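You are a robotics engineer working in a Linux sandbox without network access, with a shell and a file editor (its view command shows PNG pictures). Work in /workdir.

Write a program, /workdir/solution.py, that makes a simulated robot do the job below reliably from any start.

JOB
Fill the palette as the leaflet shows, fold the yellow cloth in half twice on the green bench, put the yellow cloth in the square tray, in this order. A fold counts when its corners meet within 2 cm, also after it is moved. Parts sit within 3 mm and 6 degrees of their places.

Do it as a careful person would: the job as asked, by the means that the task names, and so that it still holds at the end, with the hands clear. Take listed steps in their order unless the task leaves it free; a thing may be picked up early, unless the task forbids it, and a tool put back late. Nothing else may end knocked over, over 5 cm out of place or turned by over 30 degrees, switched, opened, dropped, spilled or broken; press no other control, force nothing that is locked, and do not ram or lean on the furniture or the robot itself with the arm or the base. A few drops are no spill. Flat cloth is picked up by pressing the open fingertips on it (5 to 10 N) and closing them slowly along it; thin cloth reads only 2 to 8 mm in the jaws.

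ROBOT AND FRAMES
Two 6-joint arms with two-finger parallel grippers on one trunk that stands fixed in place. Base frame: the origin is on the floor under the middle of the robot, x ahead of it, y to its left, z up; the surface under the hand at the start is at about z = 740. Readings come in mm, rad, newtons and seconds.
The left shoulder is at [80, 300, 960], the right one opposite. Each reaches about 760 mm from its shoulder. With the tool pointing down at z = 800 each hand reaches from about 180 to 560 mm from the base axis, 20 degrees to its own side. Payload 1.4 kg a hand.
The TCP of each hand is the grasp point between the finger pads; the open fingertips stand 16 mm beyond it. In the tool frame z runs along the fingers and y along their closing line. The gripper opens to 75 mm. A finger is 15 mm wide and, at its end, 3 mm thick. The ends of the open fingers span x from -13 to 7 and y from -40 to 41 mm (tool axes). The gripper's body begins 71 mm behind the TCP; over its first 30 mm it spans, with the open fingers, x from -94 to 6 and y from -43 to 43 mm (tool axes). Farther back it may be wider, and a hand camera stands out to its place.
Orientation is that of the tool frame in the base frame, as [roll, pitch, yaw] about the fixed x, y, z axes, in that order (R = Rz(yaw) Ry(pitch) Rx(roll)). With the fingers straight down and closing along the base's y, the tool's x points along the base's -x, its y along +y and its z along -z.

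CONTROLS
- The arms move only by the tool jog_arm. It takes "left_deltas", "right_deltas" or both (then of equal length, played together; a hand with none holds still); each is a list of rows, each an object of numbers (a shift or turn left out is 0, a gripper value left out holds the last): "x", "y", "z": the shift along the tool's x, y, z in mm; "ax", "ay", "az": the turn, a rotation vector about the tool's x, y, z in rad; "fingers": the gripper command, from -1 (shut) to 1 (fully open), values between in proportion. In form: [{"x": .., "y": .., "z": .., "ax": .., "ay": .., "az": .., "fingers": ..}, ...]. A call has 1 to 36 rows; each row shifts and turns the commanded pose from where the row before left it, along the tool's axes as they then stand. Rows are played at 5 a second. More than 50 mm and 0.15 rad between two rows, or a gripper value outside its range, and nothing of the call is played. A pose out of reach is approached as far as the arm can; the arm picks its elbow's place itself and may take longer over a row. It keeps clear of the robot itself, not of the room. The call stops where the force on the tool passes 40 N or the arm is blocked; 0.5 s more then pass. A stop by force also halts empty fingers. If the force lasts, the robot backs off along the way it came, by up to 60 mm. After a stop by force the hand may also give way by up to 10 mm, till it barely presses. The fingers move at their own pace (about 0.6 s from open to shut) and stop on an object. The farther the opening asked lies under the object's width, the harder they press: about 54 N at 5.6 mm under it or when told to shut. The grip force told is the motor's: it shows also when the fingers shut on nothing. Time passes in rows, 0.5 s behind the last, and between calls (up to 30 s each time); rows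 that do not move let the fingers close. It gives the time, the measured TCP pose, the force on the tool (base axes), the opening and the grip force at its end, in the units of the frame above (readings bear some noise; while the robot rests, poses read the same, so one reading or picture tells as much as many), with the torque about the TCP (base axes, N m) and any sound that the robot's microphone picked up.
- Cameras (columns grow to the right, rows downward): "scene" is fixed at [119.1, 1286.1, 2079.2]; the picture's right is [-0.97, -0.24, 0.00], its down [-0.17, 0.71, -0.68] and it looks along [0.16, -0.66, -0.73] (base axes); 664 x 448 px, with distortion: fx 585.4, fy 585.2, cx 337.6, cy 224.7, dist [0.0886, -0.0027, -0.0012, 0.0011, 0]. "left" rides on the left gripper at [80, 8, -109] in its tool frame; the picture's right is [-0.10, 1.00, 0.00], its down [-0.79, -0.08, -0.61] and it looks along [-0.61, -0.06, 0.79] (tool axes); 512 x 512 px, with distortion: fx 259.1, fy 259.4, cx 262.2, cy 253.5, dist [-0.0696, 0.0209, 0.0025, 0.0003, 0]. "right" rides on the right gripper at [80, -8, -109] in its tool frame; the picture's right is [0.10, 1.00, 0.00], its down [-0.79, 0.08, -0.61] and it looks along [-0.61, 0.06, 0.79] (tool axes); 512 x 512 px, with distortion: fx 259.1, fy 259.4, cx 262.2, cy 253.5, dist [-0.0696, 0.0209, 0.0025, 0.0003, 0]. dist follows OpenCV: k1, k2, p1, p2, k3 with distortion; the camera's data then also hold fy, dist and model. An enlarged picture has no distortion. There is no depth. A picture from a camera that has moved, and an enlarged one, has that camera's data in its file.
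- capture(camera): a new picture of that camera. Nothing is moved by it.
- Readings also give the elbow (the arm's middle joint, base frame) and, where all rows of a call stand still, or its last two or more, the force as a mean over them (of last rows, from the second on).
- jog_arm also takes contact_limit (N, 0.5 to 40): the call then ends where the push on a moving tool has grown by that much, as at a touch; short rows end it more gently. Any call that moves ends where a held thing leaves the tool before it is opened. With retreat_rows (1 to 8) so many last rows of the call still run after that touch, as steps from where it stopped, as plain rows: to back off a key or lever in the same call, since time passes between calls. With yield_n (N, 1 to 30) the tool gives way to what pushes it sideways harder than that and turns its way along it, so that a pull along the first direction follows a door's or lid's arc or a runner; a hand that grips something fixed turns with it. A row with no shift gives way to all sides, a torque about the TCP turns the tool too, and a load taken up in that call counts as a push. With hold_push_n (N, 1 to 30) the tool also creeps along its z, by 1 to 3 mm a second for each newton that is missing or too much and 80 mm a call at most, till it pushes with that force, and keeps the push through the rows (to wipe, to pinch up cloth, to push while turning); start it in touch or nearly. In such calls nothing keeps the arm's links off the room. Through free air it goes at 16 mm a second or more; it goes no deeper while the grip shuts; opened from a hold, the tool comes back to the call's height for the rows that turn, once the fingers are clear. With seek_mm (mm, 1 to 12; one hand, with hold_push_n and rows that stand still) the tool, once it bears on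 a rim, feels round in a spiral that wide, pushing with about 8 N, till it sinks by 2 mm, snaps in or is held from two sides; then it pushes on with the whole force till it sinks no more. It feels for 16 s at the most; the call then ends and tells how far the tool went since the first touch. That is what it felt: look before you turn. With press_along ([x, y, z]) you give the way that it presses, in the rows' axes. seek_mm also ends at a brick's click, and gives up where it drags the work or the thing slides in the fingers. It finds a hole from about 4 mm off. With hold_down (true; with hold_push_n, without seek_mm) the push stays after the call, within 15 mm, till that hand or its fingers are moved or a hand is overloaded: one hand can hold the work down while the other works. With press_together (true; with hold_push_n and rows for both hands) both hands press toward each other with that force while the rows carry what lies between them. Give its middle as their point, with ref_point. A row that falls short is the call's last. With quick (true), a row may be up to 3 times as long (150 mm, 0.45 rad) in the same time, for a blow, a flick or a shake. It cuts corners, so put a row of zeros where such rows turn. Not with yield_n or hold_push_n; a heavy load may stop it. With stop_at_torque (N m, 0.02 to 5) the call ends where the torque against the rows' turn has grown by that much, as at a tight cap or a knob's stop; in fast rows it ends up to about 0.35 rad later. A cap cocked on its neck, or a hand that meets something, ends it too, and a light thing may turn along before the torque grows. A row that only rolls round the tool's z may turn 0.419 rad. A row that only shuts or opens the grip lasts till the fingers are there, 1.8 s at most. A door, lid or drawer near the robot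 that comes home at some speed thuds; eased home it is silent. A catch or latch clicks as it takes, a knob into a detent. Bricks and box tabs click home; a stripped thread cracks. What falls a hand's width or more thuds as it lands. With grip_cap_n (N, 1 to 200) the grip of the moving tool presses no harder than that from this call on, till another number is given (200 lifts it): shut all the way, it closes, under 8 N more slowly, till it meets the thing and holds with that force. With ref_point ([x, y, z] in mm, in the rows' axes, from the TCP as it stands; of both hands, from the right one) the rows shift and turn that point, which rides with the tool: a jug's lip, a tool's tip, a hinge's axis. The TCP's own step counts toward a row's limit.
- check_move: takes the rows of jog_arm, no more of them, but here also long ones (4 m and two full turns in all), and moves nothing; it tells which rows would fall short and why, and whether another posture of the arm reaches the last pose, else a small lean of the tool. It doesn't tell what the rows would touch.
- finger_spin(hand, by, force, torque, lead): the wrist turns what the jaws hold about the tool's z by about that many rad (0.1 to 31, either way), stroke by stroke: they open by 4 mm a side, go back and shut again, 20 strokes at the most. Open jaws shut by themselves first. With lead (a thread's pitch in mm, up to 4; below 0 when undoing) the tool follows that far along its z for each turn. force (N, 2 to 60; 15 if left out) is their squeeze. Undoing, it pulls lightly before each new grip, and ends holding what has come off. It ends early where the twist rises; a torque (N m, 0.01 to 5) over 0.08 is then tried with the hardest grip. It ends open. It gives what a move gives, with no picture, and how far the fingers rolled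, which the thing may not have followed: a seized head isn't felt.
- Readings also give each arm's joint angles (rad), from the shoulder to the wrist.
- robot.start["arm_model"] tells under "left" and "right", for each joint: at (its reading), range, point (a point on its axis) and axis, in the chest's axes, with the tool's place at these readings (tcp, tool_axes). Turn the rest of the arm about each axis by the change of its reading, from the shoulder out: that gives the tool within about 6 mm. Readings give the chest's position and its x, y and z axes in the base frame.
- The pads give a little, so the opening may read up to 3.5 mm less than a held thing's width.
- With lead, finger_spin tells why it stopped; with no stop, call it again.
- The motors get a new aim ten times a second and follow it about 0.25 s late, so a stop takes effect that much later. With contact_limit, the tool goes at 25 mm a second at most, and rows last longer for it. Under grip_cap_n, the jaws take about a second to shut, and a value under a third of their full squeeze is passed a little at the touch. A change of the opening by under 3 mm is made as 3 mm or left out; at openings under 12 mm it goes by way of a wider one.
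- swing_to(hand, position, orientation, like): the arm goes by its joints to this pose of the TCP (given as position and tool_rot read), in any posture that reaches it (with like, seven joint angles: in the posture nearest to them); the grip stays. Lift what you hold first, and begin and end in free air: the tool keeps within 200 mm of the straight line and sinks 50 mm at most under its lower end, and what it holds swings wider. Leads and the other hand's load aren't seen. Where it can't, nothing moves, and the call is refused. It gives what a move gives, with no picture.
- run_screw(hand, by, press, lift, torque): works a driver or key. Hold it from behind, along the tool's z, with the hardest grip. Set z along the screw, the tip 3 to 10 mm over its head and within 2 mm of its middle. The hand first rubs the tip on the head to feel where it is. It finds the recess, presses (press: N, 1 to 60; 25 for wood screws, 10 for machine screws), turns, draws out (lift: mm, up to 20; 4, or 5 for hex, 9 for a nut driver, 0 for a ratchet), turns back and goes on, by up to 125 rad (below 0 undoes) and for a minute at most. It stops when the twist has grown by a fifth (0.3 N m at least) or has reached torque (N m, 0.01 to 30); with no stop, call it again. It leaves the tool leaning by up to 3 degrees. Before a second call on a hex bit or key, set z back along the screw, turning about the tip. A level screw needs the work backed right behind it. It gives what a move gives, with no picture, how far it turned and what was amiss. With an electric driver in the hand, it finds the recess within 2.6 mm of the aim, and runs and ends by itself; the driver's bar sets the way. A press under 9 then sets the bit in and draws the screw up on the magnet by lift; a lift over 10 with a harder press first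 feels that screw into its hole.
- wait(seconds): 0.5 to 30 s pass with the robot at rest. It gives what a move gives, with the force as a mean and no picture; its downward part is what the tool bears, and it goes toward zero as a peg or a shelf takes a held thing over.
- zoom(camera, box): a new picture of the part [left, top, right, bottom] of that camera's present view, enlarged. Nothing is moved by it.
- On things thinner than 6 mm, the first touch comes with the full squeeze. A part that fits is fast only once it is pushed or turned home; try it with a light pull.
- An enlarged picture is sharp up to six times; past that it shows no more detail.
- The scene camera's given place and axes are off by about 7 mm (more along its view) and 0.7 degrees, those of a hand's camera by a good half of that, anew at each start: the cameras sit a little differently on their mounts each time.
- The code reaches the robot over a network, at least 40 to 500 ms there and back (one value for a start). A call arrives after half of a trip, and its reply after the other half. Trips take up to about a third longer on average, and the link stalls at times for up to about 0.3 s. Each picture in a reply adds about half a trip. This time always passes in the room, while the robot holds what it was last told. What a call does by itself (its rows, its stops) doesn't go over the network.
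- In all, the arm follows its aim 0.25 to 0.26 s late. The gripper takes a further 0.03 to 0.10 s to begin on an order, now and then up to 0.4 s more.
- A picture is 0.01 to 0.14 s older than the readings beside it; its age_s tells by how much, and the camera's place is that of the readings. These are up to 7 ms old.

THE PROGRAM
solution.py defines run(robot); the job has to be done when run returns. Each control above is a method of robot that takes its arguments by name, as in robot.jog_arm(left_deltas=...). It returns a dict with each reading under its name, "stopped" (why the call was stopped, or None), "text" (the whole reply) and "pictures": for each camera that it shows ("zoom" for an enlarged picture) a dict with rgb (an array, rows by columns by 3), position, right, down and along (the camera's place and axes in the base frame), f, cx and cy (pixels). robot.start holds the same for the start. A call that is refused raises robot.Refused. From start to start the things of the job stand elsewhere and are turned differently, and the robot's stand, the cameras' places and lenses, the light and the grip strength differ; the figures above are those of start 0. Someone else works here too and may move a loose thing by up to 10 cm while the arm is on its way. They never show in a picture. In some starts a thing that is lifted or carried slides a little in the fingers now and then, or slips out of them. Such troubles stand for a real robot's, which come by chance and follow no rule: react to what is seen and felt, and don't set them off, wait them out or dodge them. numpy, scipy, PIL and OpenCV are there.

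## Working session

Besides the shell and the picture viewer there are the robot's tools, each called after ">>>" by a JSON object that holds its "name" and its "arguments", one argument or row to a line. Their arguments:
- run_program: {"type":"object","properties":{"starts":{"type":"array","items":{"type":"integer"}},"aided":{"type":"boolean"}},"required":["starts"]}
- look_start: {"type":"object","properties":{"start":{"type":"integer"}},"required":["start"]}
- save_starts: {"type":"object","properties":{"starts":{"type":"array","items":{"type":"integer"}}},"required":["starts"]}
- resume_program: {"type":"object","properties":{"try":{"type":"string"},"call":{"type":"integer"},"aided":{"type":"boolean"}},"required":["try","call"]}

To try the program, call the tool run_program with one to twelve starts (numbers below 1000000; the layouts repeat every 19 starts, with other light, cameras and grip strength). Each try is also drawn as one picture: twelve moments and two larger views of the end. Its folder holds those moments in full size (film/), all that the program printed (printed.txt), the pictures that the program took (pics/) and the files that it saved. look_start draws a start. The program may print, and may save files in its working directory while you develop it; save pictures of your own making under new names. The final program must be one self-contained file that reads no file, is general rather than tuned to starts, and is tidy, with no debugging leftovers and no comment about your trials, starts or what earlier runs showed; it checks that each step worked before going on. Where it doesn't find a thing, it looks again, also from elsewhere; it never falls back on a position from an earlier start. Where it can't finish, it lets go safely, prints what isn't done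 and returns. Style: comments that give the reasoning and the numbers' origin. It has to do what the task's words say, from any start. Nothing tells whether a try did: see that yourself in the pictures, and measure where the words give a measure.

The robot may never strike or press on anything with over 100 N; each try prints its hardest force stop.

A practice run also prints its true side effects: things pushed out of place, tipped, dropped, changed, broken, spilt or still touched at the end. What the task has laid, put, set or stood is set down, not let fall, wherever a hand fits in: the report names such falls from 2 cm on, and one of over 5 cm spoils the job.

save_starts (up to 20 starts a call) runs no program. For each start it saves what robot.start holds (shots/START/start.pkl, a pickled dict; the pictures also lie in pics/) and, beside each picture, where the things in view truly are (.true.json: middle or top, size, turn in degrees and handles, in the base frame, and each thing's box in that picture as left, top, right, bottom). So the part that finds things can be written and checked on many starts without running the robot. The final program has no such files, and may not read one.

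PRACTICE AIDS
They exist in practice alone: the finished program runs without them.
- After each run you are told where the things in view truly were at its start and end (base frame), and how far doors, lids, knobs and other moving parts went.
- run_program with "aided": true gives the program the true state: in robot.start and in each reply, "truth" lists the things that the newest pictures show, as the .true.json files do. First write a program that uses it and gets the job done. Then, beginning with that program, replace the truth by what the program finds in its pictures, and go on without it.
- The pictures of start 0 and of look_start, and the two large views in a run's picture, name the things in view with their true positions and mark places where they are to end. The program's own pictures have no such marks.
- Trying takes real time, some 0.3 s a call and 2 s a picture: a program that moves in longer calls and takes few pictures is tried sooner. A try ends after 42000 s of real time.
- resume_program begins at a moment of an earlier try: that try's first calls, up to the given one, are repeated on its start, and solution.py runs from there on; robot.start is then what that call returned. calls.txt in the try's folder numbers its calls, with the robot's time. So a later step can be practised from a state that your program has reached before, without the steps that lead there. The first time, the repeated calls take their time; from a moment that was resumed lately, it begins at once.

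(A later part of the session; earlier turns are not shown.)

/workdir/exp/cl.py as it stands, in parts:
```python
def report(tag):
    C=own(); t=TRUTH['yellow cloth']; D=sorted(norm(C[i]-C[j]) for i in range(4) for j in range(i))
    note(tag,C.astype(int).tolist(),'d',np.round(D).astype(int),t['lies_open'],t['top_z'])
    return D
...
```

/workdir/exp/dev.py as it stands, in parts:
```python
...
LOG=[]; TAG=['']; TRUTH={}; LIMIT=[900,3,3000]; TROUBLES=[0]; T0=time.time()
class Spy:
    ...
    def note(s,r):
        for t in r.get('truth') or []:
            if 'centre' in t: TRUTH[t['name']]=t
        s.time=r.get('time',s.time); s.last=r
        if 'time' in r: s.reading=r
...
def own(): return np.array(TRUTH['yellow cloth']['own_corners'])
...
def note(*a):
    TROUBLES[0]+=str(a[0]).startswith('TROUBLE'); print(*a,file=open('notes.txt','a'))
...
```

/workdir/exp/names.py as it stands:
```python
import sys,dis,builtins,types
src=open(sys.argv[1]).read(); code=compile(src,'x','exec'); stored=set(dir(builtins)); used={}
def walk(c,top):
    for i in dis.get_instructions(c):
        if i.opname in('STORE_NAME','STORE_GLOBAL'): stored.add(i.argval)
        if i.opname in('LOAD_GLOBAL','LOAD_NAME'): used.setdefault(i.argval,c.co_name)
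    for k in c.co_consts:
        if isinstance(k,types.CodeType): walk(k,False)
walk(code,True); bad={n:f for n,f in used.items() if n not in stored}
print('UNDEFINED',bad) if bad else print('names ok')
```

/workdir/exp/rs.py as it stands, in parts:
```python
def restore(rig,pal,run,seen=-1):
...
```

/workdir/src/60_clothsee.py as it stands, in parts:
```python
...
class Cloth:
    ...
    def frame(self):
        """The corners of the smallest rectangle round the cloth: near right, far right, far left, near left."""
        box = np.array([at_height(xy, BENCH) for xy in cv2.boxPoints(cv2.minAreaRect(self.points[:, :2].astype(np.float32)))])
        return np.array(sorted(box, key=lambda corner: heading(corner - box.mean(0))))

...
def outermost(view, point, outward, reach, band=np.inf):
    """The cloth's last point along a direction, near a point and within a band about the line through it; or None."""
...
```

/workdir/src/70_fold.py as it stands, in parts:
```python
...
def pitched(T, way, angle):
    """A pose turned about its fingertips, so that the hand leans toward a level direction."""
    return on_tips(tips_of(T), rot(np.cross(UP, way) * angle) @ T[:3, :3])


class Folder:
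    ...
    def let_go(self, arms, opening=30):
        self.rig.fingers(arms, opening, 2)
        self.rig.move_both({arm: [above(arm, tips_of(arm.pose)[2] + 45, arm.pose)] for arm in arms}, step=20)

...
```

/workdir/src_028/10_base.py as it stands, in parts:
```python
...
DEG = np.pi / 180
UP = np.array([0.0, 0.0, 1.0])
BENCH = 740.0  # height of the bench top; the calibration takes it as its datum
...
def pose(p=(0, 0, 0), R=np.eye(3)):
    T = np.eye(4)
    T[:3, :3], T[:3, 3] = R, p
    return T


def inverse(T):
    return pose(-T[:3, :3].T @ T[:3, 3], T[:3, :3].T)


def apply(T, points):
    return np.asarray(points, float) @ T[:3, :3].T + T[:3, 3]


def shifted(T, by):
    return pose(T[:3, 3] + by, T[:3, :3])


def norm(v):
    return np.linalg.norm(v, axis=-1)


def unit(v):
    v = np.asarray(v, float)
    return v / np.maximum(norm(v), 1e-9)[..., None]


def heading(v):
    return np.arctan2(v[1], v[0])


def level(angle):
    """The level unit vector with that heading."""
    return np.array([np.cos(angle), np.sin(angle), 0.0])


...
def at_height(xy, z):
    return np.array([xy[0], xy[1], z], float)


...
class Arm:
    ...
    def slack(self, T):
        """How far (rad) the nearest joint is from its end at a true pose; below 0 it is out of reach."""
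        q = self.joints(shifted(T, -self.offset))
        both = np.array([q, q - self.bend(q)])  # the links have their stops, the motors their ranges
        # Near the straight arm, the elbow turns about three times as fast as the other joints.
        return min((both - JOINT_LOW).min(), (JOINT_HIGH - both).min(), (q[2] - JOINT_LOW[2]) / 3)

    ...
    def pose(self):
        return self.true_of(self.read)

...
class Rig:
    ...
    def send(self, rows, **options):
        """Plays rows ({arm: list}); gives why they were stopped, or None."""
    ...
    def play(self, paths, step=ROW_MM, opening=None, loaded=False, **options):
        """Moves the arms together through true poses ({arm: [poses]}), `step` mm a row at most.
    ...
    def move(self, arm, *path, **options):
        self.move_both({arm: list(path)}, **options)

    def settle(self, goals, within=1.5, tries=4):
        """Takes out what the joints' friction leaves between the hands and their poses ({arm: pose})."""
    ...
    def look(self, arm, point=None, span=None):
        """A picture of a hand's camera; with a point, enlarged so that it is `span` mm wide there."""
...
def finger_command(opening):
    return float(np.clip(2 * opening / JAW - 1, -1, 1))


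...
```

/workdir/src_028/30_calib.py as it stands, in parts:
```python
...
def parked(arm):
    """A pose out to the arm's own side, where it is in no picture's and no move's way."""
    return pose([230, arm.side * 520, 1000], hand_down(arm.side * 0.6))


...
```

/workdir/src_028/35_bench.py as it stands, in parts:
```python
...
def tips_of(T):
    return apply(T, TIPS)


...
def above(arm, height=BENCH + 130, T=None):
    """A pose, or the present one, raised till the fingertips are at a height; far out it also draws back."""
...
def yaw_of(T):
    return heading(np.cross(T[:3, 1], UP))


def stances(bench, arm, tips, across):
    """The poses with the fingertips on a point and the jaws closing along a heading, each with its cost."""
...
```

```bash
cd /workdir; cat exp/e17.py exp/rs.py exp/dev.py exp/cl.py mk.sh
```

```text
ORDER=[0,2,3,7,9,10,13,14,16,17,21,28]; N=ORDER.index(START) if START in ORDER else 0
def DEV_HEM(corners):
    C=own(); H=C[np.argsort(C[:,2])[:2]]
    note('   hem',[(t,t-min(H,key=lambda p:norm(p-t))) for t in corners.values()],'log',len(LOG)-2)
def DEV_BOTH(): return START not in (21,28,7,16)
def dev_clear(F):
    "carries pans that lie in the cloth's place onto the palette"
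    rig=F.rig; a=rig.left; k=0
    for n,t in list(TRUTH.items()):
        if 'paint' not in n or t['centre'][1]>F.place[1]+SIDE/2+32 or F.bench.grid.sample(F.bench.to_cloth,np.array([t['centre']]))[0]<3: continue
        p=np.array(t['centre'],float); T=stance(F.bench,a,at_height(p,max(744,t['foot_top_z'][1]-12)),t['yaw']*DEG)
        if T is None: continue
        rig.move(a,above(a,BENCH+70),above(a,BENCH+70,T),shifted(T,UP*25),opening=42); rig.play({a:[T]},step=15); rig.fingers([a],0)
        rig.play({a:[above(a,BENCH+70),leaning(a,apply(F.palette,[-60+45*(k%3),25-50*(k//3),0])*[1,1,0]+UP*(BENCH+70),0),leaning(a,apply(F.palette,[-60+45*(k%3),25-50*(k//3),0])*[1,1,0]+UP*(BENCH+24),0)]}); rig.fingers([a],45); k+=1
    rig.move(a,above(a)); note('cleared',k)
def stack(): 
    C=own(); return at_height(C.mean(0),BENCH)
def pat(F,arm,p,force=4):
    rig=F.rig; T=F.sideways(arm,p+UP*8,np.array([0,1.,0]))
    rig.move(arm,above(arm,BENCH+70),above(arm,BENCH+70,T),shifted(T,UP*25),opening=0); rig.move(arm,T,step=12,loaded=True)
    rig.send({arm:[{'fingers':-1.0}]*8},hold_push_n=force); arm.aim=arm.read; report('  patting'); rig.move(arm,above(arm,BENCH+60,arm.pose),step=20)
def main(rig,pal):
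    LIMIT[:]=[rig.robot.time+560,4,time.time()-T0+3400]; F=Folder(rig,pal); L,R=rig.arms
    TAG[0]='room'; F.make_room(); mid=F.bench.grid.points(BENCH)[F.bench.cloth].mean(0); dev_clear(F)
    for rnd in range(5):
        TAG[0]='round%d'%rnd
        try:
            see(F,mid); holds=F.near_edge(); grips=holds and F.grips_for(holds); note('NEAR',holds is not None,grips is not None)
            if grips:
                TAG[0]='fold1'; F.take(grips,holds); mid=F.place
                if F.fold_once(): break
                continue
            for k,(holds,way) in enumerate(F.pairs()[:8]):
                grips=F.grips_for(holds)
                if grips: break
            note('PAIR',k,way,[(bool(h.end.flat),round(float(h.end.merit),1),int(norm(own()-h.end.point).argmin()),round(norm(own()-h.end.point).min())) for h in holds.values()])
            F.take(grips,holds); F.lay_out(F.hang(F.place[0]-100*way),way); mid=F.place
        except Disturbed as e:
            note('TROUBLE',e,[(f.name,f.lineno) for f in traceback.extract_tb(e.__traceback__)][1:]); F.put_down(); mid=F.cloth.middle
    else: print('not flat'); return
    c=see(F,F.place-[70,0,0]); D=report('FOLD1'); print('rounds',rnd,'fold1',np.round(D[:2]),c.lies_as(SIDE,SIDE/2),'call',rig.robot.calls,round(time.time()-T0))
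    if D[1]>60: return
    TAG[0]='fold2'; F.fold_again()
    c=see(F,F.place+[-60,70,0]); D=report('FOLD2'); print('fold2',DEV_BOTH(),np.round(D),c.lies_as(SIDE/2,SIDE/2),'call',rig.robot.calls,round(time.time()-T0))
    if D[-1]>80: return
    if N%2:
        TAG[0]='pat'; rig.move(R,above(R),parked(R)); pat(F,L,stack()+[8,-8,0]); c=see(F,F.place+[-60,70,0]); print('pat',np.round(report('PAT')))
    TAG[0]='tray'; F.put_in_tray()
    rig.move(R,above(R)); hover(rig,F.bench,R,F.tray[:3,3],330); rig.look(R,F.tray[:3,3],300); rig.look(R); print('tray',np.round(report('TRAY')),'call',rig.robot.calls)
    TAG[0]='home'; slide_tray(rig,F.bench,F.tray,F.tray_home); print('home',np.round(report('HOME')),np.round(F.tray_home[:2,3]-TRUTH['square tray']['centre'][:2]))
def restore(rig,pal,run,seen=-1):
    "a Folder as it was in an earlier run, with the cloth of its FOLD1 look"
    import re
    d=f'/workdir/runs/{run}_start{START}'; L=pickle.load(open(d+'/log.pkl','rb')); txt=open(d+'/notes.txt').read()
    def mk(l):
        a=getattr(rig,l['cam']); r,w=a.read,a.width; a.read=l['read']; a.width=l['width']; v=View(l['pic'],a); a.read,a.width=r,w; return v
    ns=list(map(int,re.findall(r' log (\d+) t',txt.split('\nFOLD1')[0])))
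    F=Folder(rig,pal); F.bench=Bench([mk(l) for l in L[ns[0]-10:ns[0]-4]],pal); F.tray=find_tray(F.bench.views); F.tray_home=find_tray([mk(l) for l in L[:6]])
    F.place=np.array(re.findall(r'room \[([^\]]*)\]',txt)[-1].split(),float); F.cloth=Cloth([mk(l) for l in L[ns[seen]-4:ns[seen]]])
    for k,v in L[ns[seen]-1]['truth'].items(): TRUTH.setdefault(k,v)
    return F


# ---- dev helpers
import pickle,time,os,traceback
np.set_printoptions(precision=1,suppress=True,linewidth=200)
LOG=[]; TAG=['']; TRUTH={}; LIMIT=[900,3,3000]; TROUBLES=[0]; T0=time.time()
class Spy:
    def __init__(s,robot): s.r=robot; s.start=robot.start; s.Refused=robot.Refused; s.time=robot.start.get('time',0); s.note(robot.start); s.last=robot.start
    def note(s,r):
        for t in r.get('truth') or []:
            if 'centre' in t: TRUTH[t['name']]=t
        s.time=r.get('time',s.time); s.last=r
        if 'time' in r: s.reading=r
    def __getattr__(s,n):
        f=getattr(s.r,n)
        def g(**k):
            s.calls=s.__dict__.get('calls',0)+1
            if s.time-s.start.get('time',0)>LIMIT[0] or time.time()-T0>LIMIT[2]: raise KeyboardInterrupt('watchdog time')
            if TROUBLES[0]>LIMIT[1]: raise KeyboardInterrupt('watchdog troubles')
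            r=f(**k); s.note(r)
            if 'time' in r and 'yellow cloth' in TRUTH: print(s.calls,TAG[0],r['time'],r['left_position'],r['right_position'],r['left_gripper_width'],r['right_gripper_width'],r['left_ft_force'][2],r['right_ft_force'][2],TRUTH['yellow cloth']['own_corners'],file=open('trace.txt','a'))
            odd=[x for x in r if len(x)>22 and 'joint' not in x and 'times' not in x]
            if odd or r.get('stopped'): note('  call',s.calls,n,r.get('stopped'),[(x,r[x]) for x in odd])
            return r
        return g
_look=Rig.look
def look(self,arm,*a):
    v=_look(self,arm,*a)
    LOG.append(dict(cam=arm.name,tag=TAG[0],pic=dict(rgb=v.rgb,f=v.focal[0],fy=v.focal[1],cx=v.centre[0],cy=v.centre[1],dist=v.dist),read=v.read,width=v.width,errors=arm.errors.copy(),given=arm.given_mount,wb=arm.white_balance,
        truth={k:dict(t) for k,t in TRUTH.items()},time=self.robot.time,call=self.robot.__dict__.get('calls',0),poses={a.name:a.pose for a in self.arms},widths={a.name:a.width for a in self.arms}))
    v.index=len(LOG)-1
    return v
Rig.look=look
def save(**k): pickle.dump(LOG,open('log.pkl','wb')); pickle.dump(k,open('state.pkl','wb'))
def true_pose(name):
    t=TRUTH[name]; return pose(t['centre'],rot_z(t['yaw']*DEG))
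START=int(os.path.basename(os.getcwd()).split('start')[-1].split('_')[0]) if 'start' in os.path.basename(os.getcwd()) else -1
def setup(robot,fresh=False):
    "rig with the calibration cached for this start"
    robot=Spy(robot); f=f'/workdir/cal/{START}.pkl'
    if os.path.exists(f) and not fresh:
        c=pickle.load(open(f,'rb'))
        if 'left' not in robot.start.get('pictures',{}) or 'right' not in robot.start['pictures']:
            robot.start=dict(robot.wait(seconds=.5)); robot.start['pictures']={n:dict(p,rgb=np.zeros((512,512,3),'u1')) for n,p in c['pics'].items()}
        rig=Rig(robot)
        for a in rig.arms: a.given_mount=c[a.name]['given']; a.set_errors(c[a.name]['errors']); a.white_balance=c[a.name]['wb']
        return rig,c['pal']
    rig=Rig(robot); TAG[0]='cal'; pal=calibrate(rig)
    pics={n:{k:v for k,v in robot.start['pictures'][n].items() if k!='rgb'} for n in ('left','right')}
    c={a.name:dict(given=a.given_mount,errors=a.errors,wb=a.white_balance) for a in rig.arms}|dict(pal=pal,pics=pics)
    pickle.dump(c,open('cal.pkl','wb'))
    try: pickle.dump(c,open(f,'wb'))
    except Exception as e: print('cannot cache',e)
    return rig,pal
def scene(rig,box=None,tag=None):
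    p=(rig.robot.capture(camera='scene')['pictures']['scene'] if box is None else rig.robot.zoom(camera='scene',box=box)['pictures']['zoom'])
    LOG.append(dict(cam='scene',tag=tag or TAG[0],pic=p,truth={k:dict(t) for k,t in TRUTH.items()},time=rig.robot.time,call=rig.robot.calls))
def scene_at(rig,p,size=500,tag=None):
    c=rig.robot.start['pictures'].get('scene') or pickle.load(open(f'/workdir/shots/{START}/start.pkl','rb'))['pictures']['scene']
    q=apply(inverse(camera_pose(c)),p); u=q[:2]/q[2]*c['f']+[c['cx'],c['cy']]; h=size/2/q[2]*c['f']
    u=np.clip(u,h,[664-h,448-h]); scene(rig,[int(u[0]-h),int(u[1]-h),int(u[0]+h),int(u[1]+h)],tag)
def own(): return np.array(TRUTH['yellow cloth']['own_corners'])
def run(robot):
    t0=time.time(); rig=None
    try:
        rig,pal=setup(robot); main(rig,pal)
    except (Exception,KeyboardInterrupt) as e:
        tb=traceback.extract_tb(e.__traceback__); print('EXC',repr(e)[:150],[(f.name,f.lineno) for f in tb][1:])
    finally:
        save(**STATE); print('real',round(time.time()-t0),rig and rig.robot.time)
STATE={}
def note(*a):
    TROUBLES[0]+=str(a[0]).startswith('TROUBLE'); print(*a,file=open('notes.txt','a'))
def pan_errs(pans):
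    o=[]
    for p in pans:
        tn=min([k for k in TRUTH if 'paint' in k],key=lambda k:norm(p.middle-TRUTH[k]['centre'])); u=TRUTH[tn]
        o.append(f"{p.hue}/{tn.split()[0]} {p.middle-u['centre']} {np.arccos(p.pose[2,2])/DEG:.0f}/{u['tilt']} {p.shade:.2f}")
    return o
def report(tag):
    C=own(); t=TRUTH['yellow cloth']; D=sorted(norm(C[i]-C[j]) for i in range(4) for j in range(i))
    note(tag,C.astype(int).tolist(),'d',np.round(D).astype(int),t['lies_open'],t['top_z'])
    return D
def DEV_PANS(points):
    return np.any([norm(points[...,:2]-t['centre'][:2])<18 for k,t in TRUTH.items() if 'paint' in k],axis=0)
def see(F,mid):
    F.cloth=c=see_cloth(F.rig,mid); f=c.frame(); report('SEEN')
    note('  area %.2f'%(c.area/SIDE**2),c.whole,norm(f-np.roll(f,1,0)),'call',F.rig.robot.calls,'log',len(LOG),'t',F.rig.robot.time)
    for k in c.corners: note('    ',k.point[:2],'h %.0f doubt %.1f true %.0f'%(k.height,k.doubt,norm(own()[:,:2]-k.point[:2]).min()))
    return c
import json
RNG=np.random.default_rng(START+1000*int(os.path.basename(os.getcwd())[:3]) if START>=0 else 0)
def DEV_PINCH(layers,corner):
    o,w=[[(-6,42),(8,32),(8,44)],[(-10,46),(8,40)],None,[(-12,62),(8,50)]][layers-1][RNG.integers(3 if layers==1 else 2)]
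    return o,w,float(RNG.choice([5,9]))
def DEV_TRIAL(arm,corner,point,inward,**k):
    C=own(); s=np.sign(arm.pose[:3,1]@inward) or 1; H=apply(inverse(arm.pose),C)*[1,s,1]; H=H[np.argsort(norm(H))][:k['layers']]
    k=dict(k,tag=TAG[0],arm=arm.name[0],x=point[0],y=point[1],doubt=corner.doubt,w1=arm.width,log=len(LOG)-1)
    k={a:(round(float(b),1) if not isinstance(b,str) else b) for a,b in k.items()}; k['held']=H.round().astype(int).tolist()
    print(json.dumps(k),file=open('trials.txt','a')); note('  pinch',k['arm'],k['outer'],k['open'],k['force'],'w',k['w0'],k['w1'],k['held'])
class TrueCorner:
    def __init__(s,p,mid): s.point=at_height(p,BENCH); s.inward=unit(at_height(mid-p,0)); s.height=0; s.doubt=0
def true_flat():
    C=own(); S=norm(C-np.roll(C,1,0)); m=C.mean(0)
    if S.min()<275 or TRUTH['yellow cloth']['lies_open']<0.92 or C[:,2].max()>756: return None
    C=sorted(C,key=lambda c:heading(c-m))
    return [TrueCorner(c,m) for c in C] if abs(heading(C[1]-C[0]))<0.3 else None
#!/bin/sh
# dev build: sources + dev helpers + experiment
cd /workdir; cat src/[1-8]*.py exp/dev.py exp/cl.py "$@" > solution.py; python3 exp/names.py solution.py
```

```bash
cd /workdir; sed -n '/^def hand_is_clear/,/^def /p' src/30_calib.py; sed -i 's/trial(F,L,f\[0\],far\*26,way,40,9,2.5,0.45/trial(F,L,f[0],far*26,way,40,9,3.0,0.0/' exp/e18.py; sed -i 's/rig.move(arm,shifted(arm.pose,UP\*35+way\*5),step=15)/rig.move(arm,above(arm,BENCH+35,shifted(arm.pose,way*5)),step=15)/' exp/e18.py; ./mk.sh exp/rs.py exp/e18.py
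```

```text
def hand_is_clear(arm, T, floor, margin=0.08, opening=JAW):
    """Whether the arm reaches T with all of the hand above `floor` and clear of the robot's chest plate."""
    hand = hand_points(opening)
    x, _, z = apply(T, hand).T
    # The plate reaches to x = 130. Below z = 850 the robot keeps its hands, as it reads them, beyond x = 159.
    if z.min() < floor or np.any((z < 1100) & (x < 140)) or arm.slack(T) < margin:
        return False
    return not np.any((z < 850) & (apply(arm.read_of(T), hand)[:, 0] < 162))


def camera_on(arm, R, target, distance, ray=(0.0, -0.42)):
UNDEFINED {'DEV_HEM': 'lay_hem', 'DEV_BOTH': 'fold_again'}
```

>>> {"name": "resume_program", "arguments": {
  "try": "029_start21",
  "call": 144,
  "aided": true
}}

```text
start 21: the program ran to its end; ended at 202 s after 7 calls; force stops 0; side effects: quay tray was pushed out of place; picture: runs/031_start21/film.png
truly, at the start (base frame, mm): china palette middle [308.0, 375.0, 748.0], turned -95.0 degrees; yellow paint pan middle [577.0, 383.0, 749.0], turned 132.0 degrees; orange paint pan middle [397.0, 215.0, 749.0], turned -163.0 degrees; red paint pan middle [500.0, 348.0, 758.0], turned 0.0 degrees; purple paint pan middle [479.0, 419.0, 758.0], turned -91.0 degrees; blue paint pan middle [472.0, 226.0, 749.0], turned -121.0 degrees; green paint pan middle [441.0, 356.0, 758.0], turned 65.0 degrees; brown paint pan middle [548.0, 498.0, 754.0], turned 169.0 degrees; black paint pan middle [314.0, 205.0, 749.0], turned 27.0 degrees; yellow cloth middle [431.0, 45.0, 760.0], its own corners [[369.0, 46.0, 741.0], [443.0, -25.0, 741.0], [477.0, -25.0, 741.0], [461.0, 190.0, 741.0]], 28% lying open; green bench top [600.0, 300.0, 740.0], turned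 -90.0 degrees; square tray top [325.0, -214.0, 745.0], turned -85.0 degrees; pan board middle [465.0, 380.0, 744.0], turned -90.0 degrees; square tray middle [325.0, -214.0, 755.0], turned -85.0 degrees
truly, at the end (base frame, mm): china palette middle [308.0, 375.0, 748.0], turned -95.0 degrees; yellow paint pan middle [577.0, 383.0, 749.0], turned 132.0 degrees; orange paint pan middle [397.0, 215.0, 749.0], turned -163.0 degrees; red paint pan middle [500.0, 348.0, 758.0], turned 0.0 degrees; purple paint pan middle [479.0, 419.0, 758.0], turned -91.0 degrees; blue paint pan middle [472.0, 226.0, 749.0], turned -121.0 degrees; green paint pan middle [441.0, 356.0, 758.0], turned 65.0 degrees; brown paint pan middle [548.0, 498.0, 754.0], turned 169.0 degrees; black paint pan middle [314.0, 205.0, 749.0], turned 27.0 degrees; yellow cloth middle [352.0, 8.0, 742.0], its own corners [[293.0, 165.0, 750.0], [282.0, -145.0, 746.0], [273.0, -149.0, 741.0], [285.0, 160.0, 755.0]], 51% lying open; green bench top [600.0, 300.0, 740.0], turned -90.0 degrees; square tray top [367.0, -328.0, 745.0], turned -90.0 degrees; square tray middle [367.0, -328.0, 755.0], turned -90.0 degrees; painted wood block middle [470.0, -300.0, 563.0], turned -90.0 degrees
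EXC Disturbed('a pose is out of reach') [('main', 2287), ('trial', 2272), ('move', 313), ('move_both', 308), ('play', 275)]
real 64 201.9
```

```bash
cd /workdir; cat runs/031_start21/notes.txt; sed -n 2266,2273p solution.py; cat exp/t5.py | head -70; cat exp/fake.py
```

```text
START [[293, 165, 750], [282, -145, 746], [273, -149, 741], [285, 160, 755]] d [ 11  11 305 310 310 315] 0.51 762.0
TRIAL left [ 274.8 -151.8  740. ] [26.  -0.5  0. ] open 40 force 9 tilt 3.0 lean 0.07
    view=rig.look(arm,corner+along,200); corner=at_height(outermost(view,corner,-unit(way+unit(along)),45),BENCH); rim=outermost(view,corner+along,-way,32,8)
    T=pos(corner+along+way*((rim-corner-along)@way+opening/2-BEYOND)); before=own()
    def rep(tag,pic=True):
        note('   ',tag,'slid',tips_of(arm.pose)-tips_of(T),'tilt %.1f'%tilt_of(arm,way),'w',arm.width,'F',arm.force,(own()-before).astype(int).tolist(),'log',len(LOG))
        if pic: rig.moved=False; rig.look(arm,tips_of(arm.pose),130)
    note('TRIAL',arm.name,corner,along,'open',opening,'force',force,'tilt',tilt,'lean',round(np.arccos(-T[2,2]),2))
    over=shifted(T,UP*14); rig.move(arm,over,step=20); rig.settle({arm:over},1.5,2); rep('over',False)
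    rig.play({arm:[shifted(T,-UP*2)]},step=6,loaded=True); rep('down',False)
"kinematic dry run of plan v4 with hand-to-hand clearance: t5.py RUN:START[:y[:turn]] ..."
import sys,os,re; sys.path.insert(0,'/workdir/exp'); from fake import *
from scipy.spatial import cKDTree
import itertools
def surf(P,n=7):
    P=np.array(P,float); out=[]
    from scipy.spatial import ConvexHull
    for t in ConvexHull(P).simplices:
        a,b,c=P[t]; m=int(max(np.linalg.norm(a-b),np.linalg.norm(a-c),np.linalg.norm(c-b))/n)+2
        out+=[a+(b-a)*i/m+(c-a)*j/m for i in range(m+1) for j in range(m+1-i)]
    return np.unique(np.round(np.array(out)/4)*4,axis=0)
box=lambda x,y,z:list(itertools.product(x,y,z))
for arg in sys.argv[1:]:
    run_,n,*rest=arg.split(':'); n=int(n)
    os.makedirs(f'/tmp/f/099_start{n}',exist_ok=True); os.chdir(f'/tmp/f/099_start{n}'); os.system('rm -f *')
    G={}; exec(compile(open('/workdir/solution.py').read(),'solution.py','exec'),G); globals().update({k:v for k,v in G.items() if k not in('G','n')})
    fk=Fake(n,G); rig,pal=setup(fk); fk.rig=rig; LIMIT[:]=[1e5,100,1e5]; Lf,R=rig.arms
    BODY=np.vstack([surf(box((-94,10),(-43,43),(-68,-101))),surf(box((-95,10),(-52,52),(-101,-170))),surf(box((10,100),(-30,30),(-92,-135))),surf(box((-95,5),(-45,45),(-170,-280)))]); FP=np.vstack([surf(f) for f in FINGER])
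    worst={}
    def watch():
        P=[apply(a.true_of(fk.T[a.name]),np.vstack([BODY]+[(FP+[0,fk.w[a.name]/2,0])*[1,s,1] for s in (-1,1)])) for a in rig.arms]
        w=norm(apply(fk.T['left'],-WRIST_TO_TCP)-apply(fk.T['right'],-WRIST_TO_TCP))
        d=cKDTree(P[0]).query(P[1],distance_upper_bound=99)[0].min() if w<400 else 99
        if d<int(os.environ.get('SHOW',0)):
            dd,ii=cKDTree(P[0]).query(P[1]); j=dd.argmin(); print('     ',rig.robot.calls,round(d),[(tips_of(a.true_of(fk.T[a.name])).round(),apply(inverse(a.true_of(fk.T[a.name])),p).round()) for a,p in zip(rig.arms,(P[0][ii[j]],P[1][j]))])
        for k,v in (('gap',d),('wrist',w),('x',min(p[p[:,2]<850,0].min(initial=999) for p in P))):
            if v<worst.get(k,(1e9,))[0]: worst[k]=(round(min(v,999)),rig.robot.calls)
    fk.watch=watch
    L=pickle.load(open(f'/workdir/runs/{run_}_start{n}/log.pkl','rb'))
    def mk(l):
        a=getattr(rig,l['cam']); r,w=a.read,a.width; a.read=l['read']; a.width=l['width']; v=View(l['pic'],a); a.read,a.width=r,w; return v
    txt=open(f'/workdir/runs/{run_}_start{n}/notes.txt').read(); ns=list(map(int,re.findall(r' log (\d+) t',txt))); TRUTH.update(L[ns[0]-1]['truth'])
    F=Folder(rig,pal); B=Bench([mk(l) for l in L[:6]],pal)
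    def attempt(name,f):
        t=fk.t; worst.clear()
        try: f(); print('  ',name,'ok',round(fk.t-t),worst)
        except Exception as e:
            print('  ',name,repr(e),[(x.name,x.lineno) for x in traceback.extract_tb(e.__traceback__)][2:])
    G['survey']=lambda *a:B; st=G['slide_tray']
    def st2(r,b,t,g): fk.shut=6; st(r,b,t,g); fk.shut=2; G['find_tray']=lambda v:g
    G['slide_tray']=st2
    attempt('room',F.make_room); print(n,F.place,F.tray_home[:3,3],F.tray[:3,3],round(F.bench.near),round(B.right_end),B.far[np.searchsorted(B.grid.low[1]+np.arange(len(B.far))*3,[-450,-350,-250,-100,0,100])])
    if rest: F.place[1]=float(rest[0])
    turn=float(rest[1]) if len(rest)>1 else 0
    F.cloth=Cloth([mk(l) for l in L[ns[0]-4:ns[0]]])
    def true(C): TRUTH['yellow cloth']=dict(TRUTH['yellow cloth'],own_corners=np.array(C).tolist())
    sq=lambda m,hx,hy,a=0:np.array([m+rot_z(a)@[x*hx,y*hy,0] for x,y in ((-1,-1),(1,-1),(1,1),(-1,1))])
    G['outermost']=lambda v,p,*a:p
    if not rest:
        attempt('clear',lambda:dev_clear(F))
        fk.poly=np.array([at_height(p,740) for p in F.cloth.grid.place(max(cv2.findContours(F.cloth.mask.astype('u1'),0,2)[0],key=len)[:,0])])
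        holds,way=F.pairs()[0]; g=F.grips_for(holds)
        Hold.moved_by=lambda s,v:np.zeros(3)
        attempt('take',lambda:F.take(g,holds)); attempt('lay',lambda:F.lay_out(F.hang(330,120),1))
        fk.poly=sq(F.place-[15,0,0],152,152,.1); true(fk.poly[[3,0,1,2]]+[[0,0,0],[0,0,0],[0,0,9],[0,0,9]])
        def f1():
            F.cloth=see_cloth(rig,F.place); F.cloth.corner_near=lambda p,w:TrueCorner(p,F.place); h=F.near_edge(); F.take(F.grips_for(h),h); print(F.fold_once())
        attempt('fold1',f1)
    fk.poly=sq(F.place-[76,0,0],78,154,turn); true(fk.poly[[3,0,0,3]]); fk.shut=4; G['DEV_BOTH']=lambda:True
    attempt('fold2',lambda:(see(F,F.place-[70,0,0]),F.fold_again()))
    fk.poly=sq(F.place+[-76,77,0],78,78,turn); fk.shut=7; true(fk.poly[[3,3,3,3]])
    if not rest: attempt('pat',lambda:pat(F,Lf,stack()))
    attempt('tray',lambda:(see(F,F.place+[-70,70,0]),F.put_in_tray()))
    attempt('home',lambda:st(rig,B,F.tray,F.tray_home))
"kinematic stand-in for the robot, with a drawn flat cloth; catches crashes and reach problems offline"
import sys,os,pickle,numpy as np,cv2
from scipy.spatial.transform import Rotation
class Refused(Exception): pass
class Fake:
    Refused=Refused
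    def __init__(s,n,G):
        s.G=G; s.start=pickle.load(open(f'/workdir/shots/{n}/start.pkl','rb')); s.t=0; s.T={}; s.w={}; s.mount={}; s.poly=None; s.shut=2.0; s.rig=None
        for a in ('left','right'):
            s.T[a]=G['pose'](s.start[a+'_position'],Rotation.from_euler('xyz',s.start[a+'_tool_rot']).as_matrix()); s.w[a]=75.
            s.mount[a]=G['inverse'](s.T[a])@G['camera_pose'](s.start['pictures'][a])
    def reply(s):
        r=dict(time=s.t,stopped=None,text='',pictures={})
        for a in s.T:
            r[a+'_position']=s.T[a][:3,3].round(1).tolist(); r[a+'_tool_rot']=Rotation.from_matrix(s.T[a][:3,:3]).as_euler('xyz').tolist(); r[a+'_gripper_width']=s.w[a]; r[a+'_ft_force']=[0,0,0]
        return r
    def wait(s,seconds): s.t+=seconds; return s.reply()
    def jog_arm(s,left_deltas=None,right_deltas=None,**k):
        G=s.G
        if left_deltas and right_deltas: assert len(left_deltas)==len(right_deltas)
        for i in range(len(left_deltas or right_deltas)):
            if i and getattr(s,'watch',None): s.watch()
            for a,r in [(a,rows[i]) for a,rows in (('left',left_deltas),('right',right_deltas)) if rows]:
                p=[r.get(c,0) for c in 'xyz']; v=[r.get('a'+c,0) for c in 'xyz']; q=3 if k.get('quick') else 1; assert np.linalg.norm(p)<=50*q and np.linalg.norm(v)<=.15*q
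                s.T[a]=s.T[a]@G['pose'](p,G['rot'](v))
                if 'fingers' in r: s.w[a]=max(s.shut,(r['fingers']+1)/2*75)
        s.t+=0.2*len(left_deltas or right_deltas)+.9; return s.reply()
    def capture(s,camera):
        G=s.G; p=dict(s.start['pictures'][camera]); 
        if camera!='scene':
            C=s.T[camera]@s.mount[camera]; p.update(position=C[:3,3],right=C[:3,0],down=C[:3,1],along=C[:3,2])
            arm=getattr(s.rig,camera); img=np.zeros((512,512,3),'u1'); img[:]=np.array([130,150,125])/arm.white_balance
            if s.poly is not None:
                P=np.vstack([np.linspace(a,b,30) for a,b in zip(s.poly,np.roll(s.poly,-1,0))]); loc=G['apply'](G['inverse'](arm.true_of(s.T[camera])@arm.mount),P)
                cv2.fillPoly(img,[arm.lens.pixels(loc).clip(-3000,3000).round().astype('i4')],[int(x) for x in (np.array([220,180,40])/arm.white_balance).clip(0,255)])
            p['rgb']=img
        s.t+=.3; return dict(pictures={camera:p},stopped=None,text='')
    def zoom(s,camera,box):
        p=s.capture(camera)['pictures'][camera]; return dict(pictures={'zoom':p},stopped=None,text='')
```

```bash
cd /workdir; cat > exp/tr.py <<'E'
def tilt_of(arm,way):
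    y=arm.pose[:3,1]; return np.arcsin(y[2]*np.sign(y@way))/DEG
def pose_for(F,arm,p,way,tilt,yaw=None,lean=None):
    "fingertips at p, closing along way, outer finger lower by tilt degrees"
    c=[(cost if lean is None else abs(np.arcsin(T[:3,2]@level(yaw_of(T)))-lean),T) for cost,T in stances(F.bench,arm,p,heading(way)) if yaw is None or level(yaw_of(T))@level(yaw)>0]
    c=[(k,pitched(T,-way,tilt*DEG)) for k,T in c]
    return min([(k,T) for k,T in c if arm.slack(shifted(T,UP*40))>0.04],key=lambda x:x[0])[1]
def trial(F,arm,point,way,opening=40,force=9,h=2.0,top=12,steps=(0,),beyond=6,follow=0.0,yaw=None,lean=None,corner=None,drop=True):
    "point: on the rim; h: how much lower the outer finger is kept (mm), up to `top` degrees"
    rig=F.rig; tilt=lambda w:min(top,np.arctan2(h,w+3)/DEG); pos=lambda p:pose_for(F,arm,p,way,tilt(opening),yaw,lean)
    T=pos(point+way*(opening/2-beyond))
    rig.move(arm,above(arm,BENCH+70),above(arm,BENCH+70,T),above(arm,BENCH+42,T),opening=opening)
    view=rig.look(arm,point,170); rim=outermost(view,point,-way,45,8) if beyond is not None else point
    T=pos(point+way*((rim-point)@way+opening/2-beyond)); before=own()
    def rep(tag,pic=True):
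        note('   ',tag,'slid',tips_of(arm.pose)-tips_of(T),'tilt %.1f'%tilt_of(arm,way),'w',arm.width,'F',arm.force,(own()-before).astype(int).tolist(),'log',len(LOG))
        if pic: rig.moved=False; rig.look(arm,tips_of(arm.pose),130)
    note('TRIAL',arm.name,point,rim,'open',opening,'force',force,'h',h,'top',top,'follow',follow,'lean',round(np.arccos(-T[2,2]),2),'yaw',round(yaw_of(T)/DEG),'log',len(LOG)-1)
    over=shifted(T,UP*14); rig.move(arm,over,step=20); rig.settle({arm:over},1.5,1)
    rig.play({arm:[shifted(T,-UP*2)]},step=6,loaded=True)
    down=[float(v) for v in T[:3,:3].T@-UP]; axis=T[:3,:3].T@np.cross(UP,-way); inw=T[:3,:3].T@way
    row=lambda w,turn=0,go=0:dict(zip(('ax','ay','az','x','y','z','fingers'),map(float,[*(axis*turn*DEG),*(inw*go),finger_command(w)])))
    rig.send({arm:[row(opening)]*8},hold_push_n=force,press_along=down); rep('pressed',False)
    w=opening; now=tilt_of(arm,way)
    for to in steps:
        rows=[row(w,tilt(w)-now),row(w)] if w==opening else []; now=tilt(w)
        for v in np.linspace(w,to,int((w-to)/4)+1)[1:]:
            rows.append(row(v,tilt(v)-now,follow*(w-v)/2)); now=tilt(v); w=v
        rig.send({arm:rows+[row(w)]},hold_push_n=force,press_along=down,ref_point=[0.,0.,16.]); rep('shut',to>0)
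    arm.opening,arm.aim=0,arm.read; start=at_height(tips_of(arm.pose),BENCH)
    rig.move(arm,above(arm,BENCH+35,shifted(arm.pose,way*5)),step=15); rep('up'); note('    held',[p for p in apply(inverse(arm.pose),own()).astype(int).tolist() if norm(np.array(p))<90])
    if drop:
        rig.move(arm,shifted(arm.pose,-UP*24-way*5),step=12); F.let_go([arm]); report('    after')
E
cat > exp/e18.py <<'E'
def main(rig,pal):
    LIMIT[:]=[200,4,1500]; F=restore(rig,pal,'029'); L,R=rig.arms; f=F.cloth.frame(); way=unit(f[2]+f[3]-f[0]-f[1]); far=np.cross(way,UP); report('START')
    trial(F,R,f[0]+far*28,way,steps=(26,14,0),h=2)
    trial(F,R,f[1]-far*24,way,steps=(20,0),h=2)
    rig.move(R,above(R),parked(R))
    trial(F,L,f[3]+far*28,-way,steps=(26,14,0),h=2)
E
./mk.sh exp/rs.py exp/tr.py exp/e18.py; cat exp/show.py
```

```text
UNDEFINED {'DEV_HEM': 'lay_hem', 'DEV_BOTH': 'fold_again'}
import sys,glob,pickle
sys.path.insert(0,'/workdir/exp'); from sheet import sheet
# show.py RUNNO "ids" cols size [starts]
ims=[];tags=[]
for r in sorted(glob.glob(f'/workdir/runs/{int(sys.argv[1]):03d}_*')):
    if len(sys.argv)>5 and r.split('start')[-1] not in sys.argv[5].split(','): continue
    L=pickle.load(open(r+'/log.pkl','rb')); n=len(L)
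    for i in eval(sys.argv[2]):
        if -n<=i<n: ims.append(L[i]['pic']['rgb'][:,:,::-1]); tags.append(f"s{r.split('start')[-1]} {i%n} {L[i]['cam'][0]} {L[i]['tag']}")
sheet(ims,int(sys.argv[3]),int(sys.argv[4]),tags=tags)
```

>>> {"name": "resume_program", "arguments": {
  "try": "029_start21",
  "call": 144,
  "aided": true
}}

```text
start 21: the program ran to its end; ended at 274 s after 53 calls; force stops 0; side effects: quay tray was pushed out of place; picture: runs/032_start21/film.png
truly, at the start (base frame, mm): china palette middle [308.0, 375.0, 748.0], turned -95.0 degrees; yellow paint pan middle [577.0, 383.0, 749.0], turned 132.0 degrees; orange paint pan middle [397.0, 215.0, 749.0], turned -163.0 degrees; red paint pan middle [500.0, 348.0, 758.0], turned 0.0 degrees; purple paint pan middle [479.0, 419.0, 758.0], turned -91.0 degrees; blue paint pan middle [472.0, 226.0, 749.0], turned -121.0 degrees; green paint pan middle [441.0, 356.0, 758.0], turned 65.0 degrees; brown paint pan middle [548.0, 498.0, 754.0], turned 169.0 degrees; black paint pan middle [314.0, 205.0, 749.0], turned 27.0 degrees; yellow cloth middle [431.0, 45.0, 760.0], its own corners [[369.0, 46.0, 741.0], [443.0, -25.0, 741.0], [477.0, -25.0, 741.0], [461.0, 190.0, 741.0]], 28% lying open; green bench top [600.0, 300.0, 740.0], turned -90.0 degrees; square tray top [325.0, -214.0, 745.0], turned -85.0 degrees; pan board middle [465.0, 380.0, 744.0], turned -90.0 degrees; square tray middle [325.0, -214.0, 755.0], turned -85.0 degrees
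truly, at the end (base frame, mm): china palette middle [308.0, 375.0, 748.0], turned -95.0 degrees; yellow paint pan middle [577.0, 383.0, 749.0], turned 132.0 degrees; orange paint pan middle [397.0, 215.0, 749.0], turned -163.0 degrees; red paint pan middle [500.0, 348.0, 758.0], turned 0.0 degrees; purple paint pan middle [479.0, 419.0, 758.0], turned -91.0 degrees; blue paint pan middle [472.0, 226.0, 749.0], turned -121.0 degrees; green paint pan middle [441.0, 356.0, 758.0], turned 65.0 degrees; brown paint pan middle [548.0, 498.0, 754.0], turned 169.0 degrees; black paint pan middle [314.0, 205.0, 749.0], turned 27.0 degrees; yellow cloth middle [350.0, -13.0, 742.0], its own corners [[285.0, 134.0, 754.0], [269.0, -160.0, 743.0], [269.0, -160.0, 741.0], [282.0, 138.0, 750.0]], 49% lying open; green bench top [600.0, 300.0, 740.0], turned -90.0 degrees; square tray top [367.0, -328.0, 745.0], turned -90.0 degrees; pan board middle [465.0, 380.0, 744.0], turned -90.0 degrees; square tray middle [367.0, -328.0, 755.0], turned -90.0 degrees
real 1022 274.0
```

```bash
cd /workdir; cat runs/032_start21/notes.txt; python3 exp/show.py 32 "range(12)" 4 330
```

```text
START [[293, 165, 750], [282, -145, 746], [273, -149, 741], [285, 160, 755]] d [ 11  11 305 310 310 315] 0.51 762.0
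TRIAL right [ 303.6 -154.   740. ] [ 306.4 -148.2  741.5] open 40 force 9 h 2 top 12 follow 0.0 lean 0.05 yaw -1 log 0
    pressed slid [-1.5  1.3 -0.8] tilt 2.7 w 39.8 F [-1.4 -1.   9.4] [[0, 0, 0], [-8, 0, -3], [0, 0, 0], [0, 0, 0]] log 1
    shut slid [-1.1  4.3 -0.8] tilt 4.5 w 23.7 F [-0.1 -1.2 11.1] [[-1, -3, 0], [-8, 5, 3], [3, 1, 2], [0, -3, 1]] log 1
    shut slid [-1.3  4.8 -0.7] tilt 7.4 w 13.0 F [ 0.2 -0.5 10.2] [[-2, -8, 0], [-6, 6, 7], [4, 5, 2], [-2, -8, 1]] log 2
    shut slid [-1.6  5.4 -1.1] tilt 13.1 w 4.4 F [ 0.4 -2.6 11.2] [[-4, -14, -1], [-4, 5, -1], [2, 17, 0], [-5, -13, 1]] log 3
    up slid [-5.1  6.8 22. ] tilt 12.6 w 4.2 F [ 1.   0.  -1.1] [[-5, -15, -1], [-9, 7, 21], [-2, 20, 21], [-5, -15, 1]] log 3
    held [[26, -9, 9], [28, -2, 16]]
    after [[288, 150, 749], [270, -155, 753], [272, -153, 744], [280, 145, 756]] d [  9  12 298 300 303 306] 0.49 762.0
TRIAL right [ 408.8 -155.9  740. ] [ 409.2 -166.9  741.5] open 40 force 9 h 2 top 12 follow 0.0 lean 0.05 yaw -1 log 4
    pressed slid [-0.3 -0.8 -2.4] tilt 2.5 w 40.3 F [-2.4 -0.4  7.7] [[0, 0, 0], [-1, 0, -1], [0, 0, 0], [0, 0, 0]] log 5
    shut slid [-0.3 -0.5 -2.8] tilt 5.0 w 18.5 F [ 0.5 -0.2 10. ] [[7, -7, 1], [0, -16, -12], [-1, -16, -3], [6, -7, 1]] log 5
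    shut slid [-0.1  0.8 -2.8] tilt 12.8 w 2.9 F [-0.9 -1.4  9.8] [[11, -16, 0], [11, -25, -12], [8, -26, -3], [10, -16, 0]] log 6
    up slid [-3.   4.  11.2] tilt 12.3 w 2.9 F [ 0.2 -0.4 -1.4] [[11, -16, 0], [12, -25, -12], [8, -26, -3], [10, -16, 0]] log 6
    held []
    after [[299, 133, 749], [273, -177, 744], [273, -175, 741], [290, 129, 756]] d [  4  12 305 307 309 311] 0.51 761.0
TRIAL left [309.4 168.2 740. ] [311.9 128.9 741.5] open 40 force 9 h 2 top 12 follow 0.0 lean 0.05 yaw -1 log 7
    pressed slid [ 1.9 -1.6  3.5] tilt 2.8 w 39.8 F [-0.4  2.4  9. ] [[-3, -6, 10], [0, 0, 0], [0, 0, 0], [-3, 1, -3]] log 8
    shut slid [ 2.8 -5.9  3.5] tilt 5.0 w 24.4 F [0.6 1.2 9.7] [[0, -11, 18], [1, 0, 0], [0, 0, 0], [5, -6, 7]] log 8
    shut slid [ 2.5 -9.4  3.6] tilt 8.1 w 13.0 F [ 0.8  0.2 11.1] [[3, -23, 26], [-1, 2, -1], [-1, 2, 0], [6, -17, 14]] log 9
    shut slid [ 2.5 -9.3  4.2] tilt 14.0 w 3.6 F [0.7 0.3 9.6] [[0, -19, 25], [-3, 12, -1], [-3, 11, 0], [9, -14, 15]] log 10
    up slid [-1.8 -8.1 17.1] tilt 12.3 w 3.1 F [-0.6  0.3 -0.9] [[-4, -17, 38], [-4, 17, -1], [-4, 16, 0], [5, -12, 27]] log 10
    held [[12, 1, -15], [12, 3, -11]]
    after [[285, 134, 753], [269, -160, 743], [269, -160, 741], [282, 138, 750]] d [  2   6 295 295 298 298] 0.49 759.0
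```

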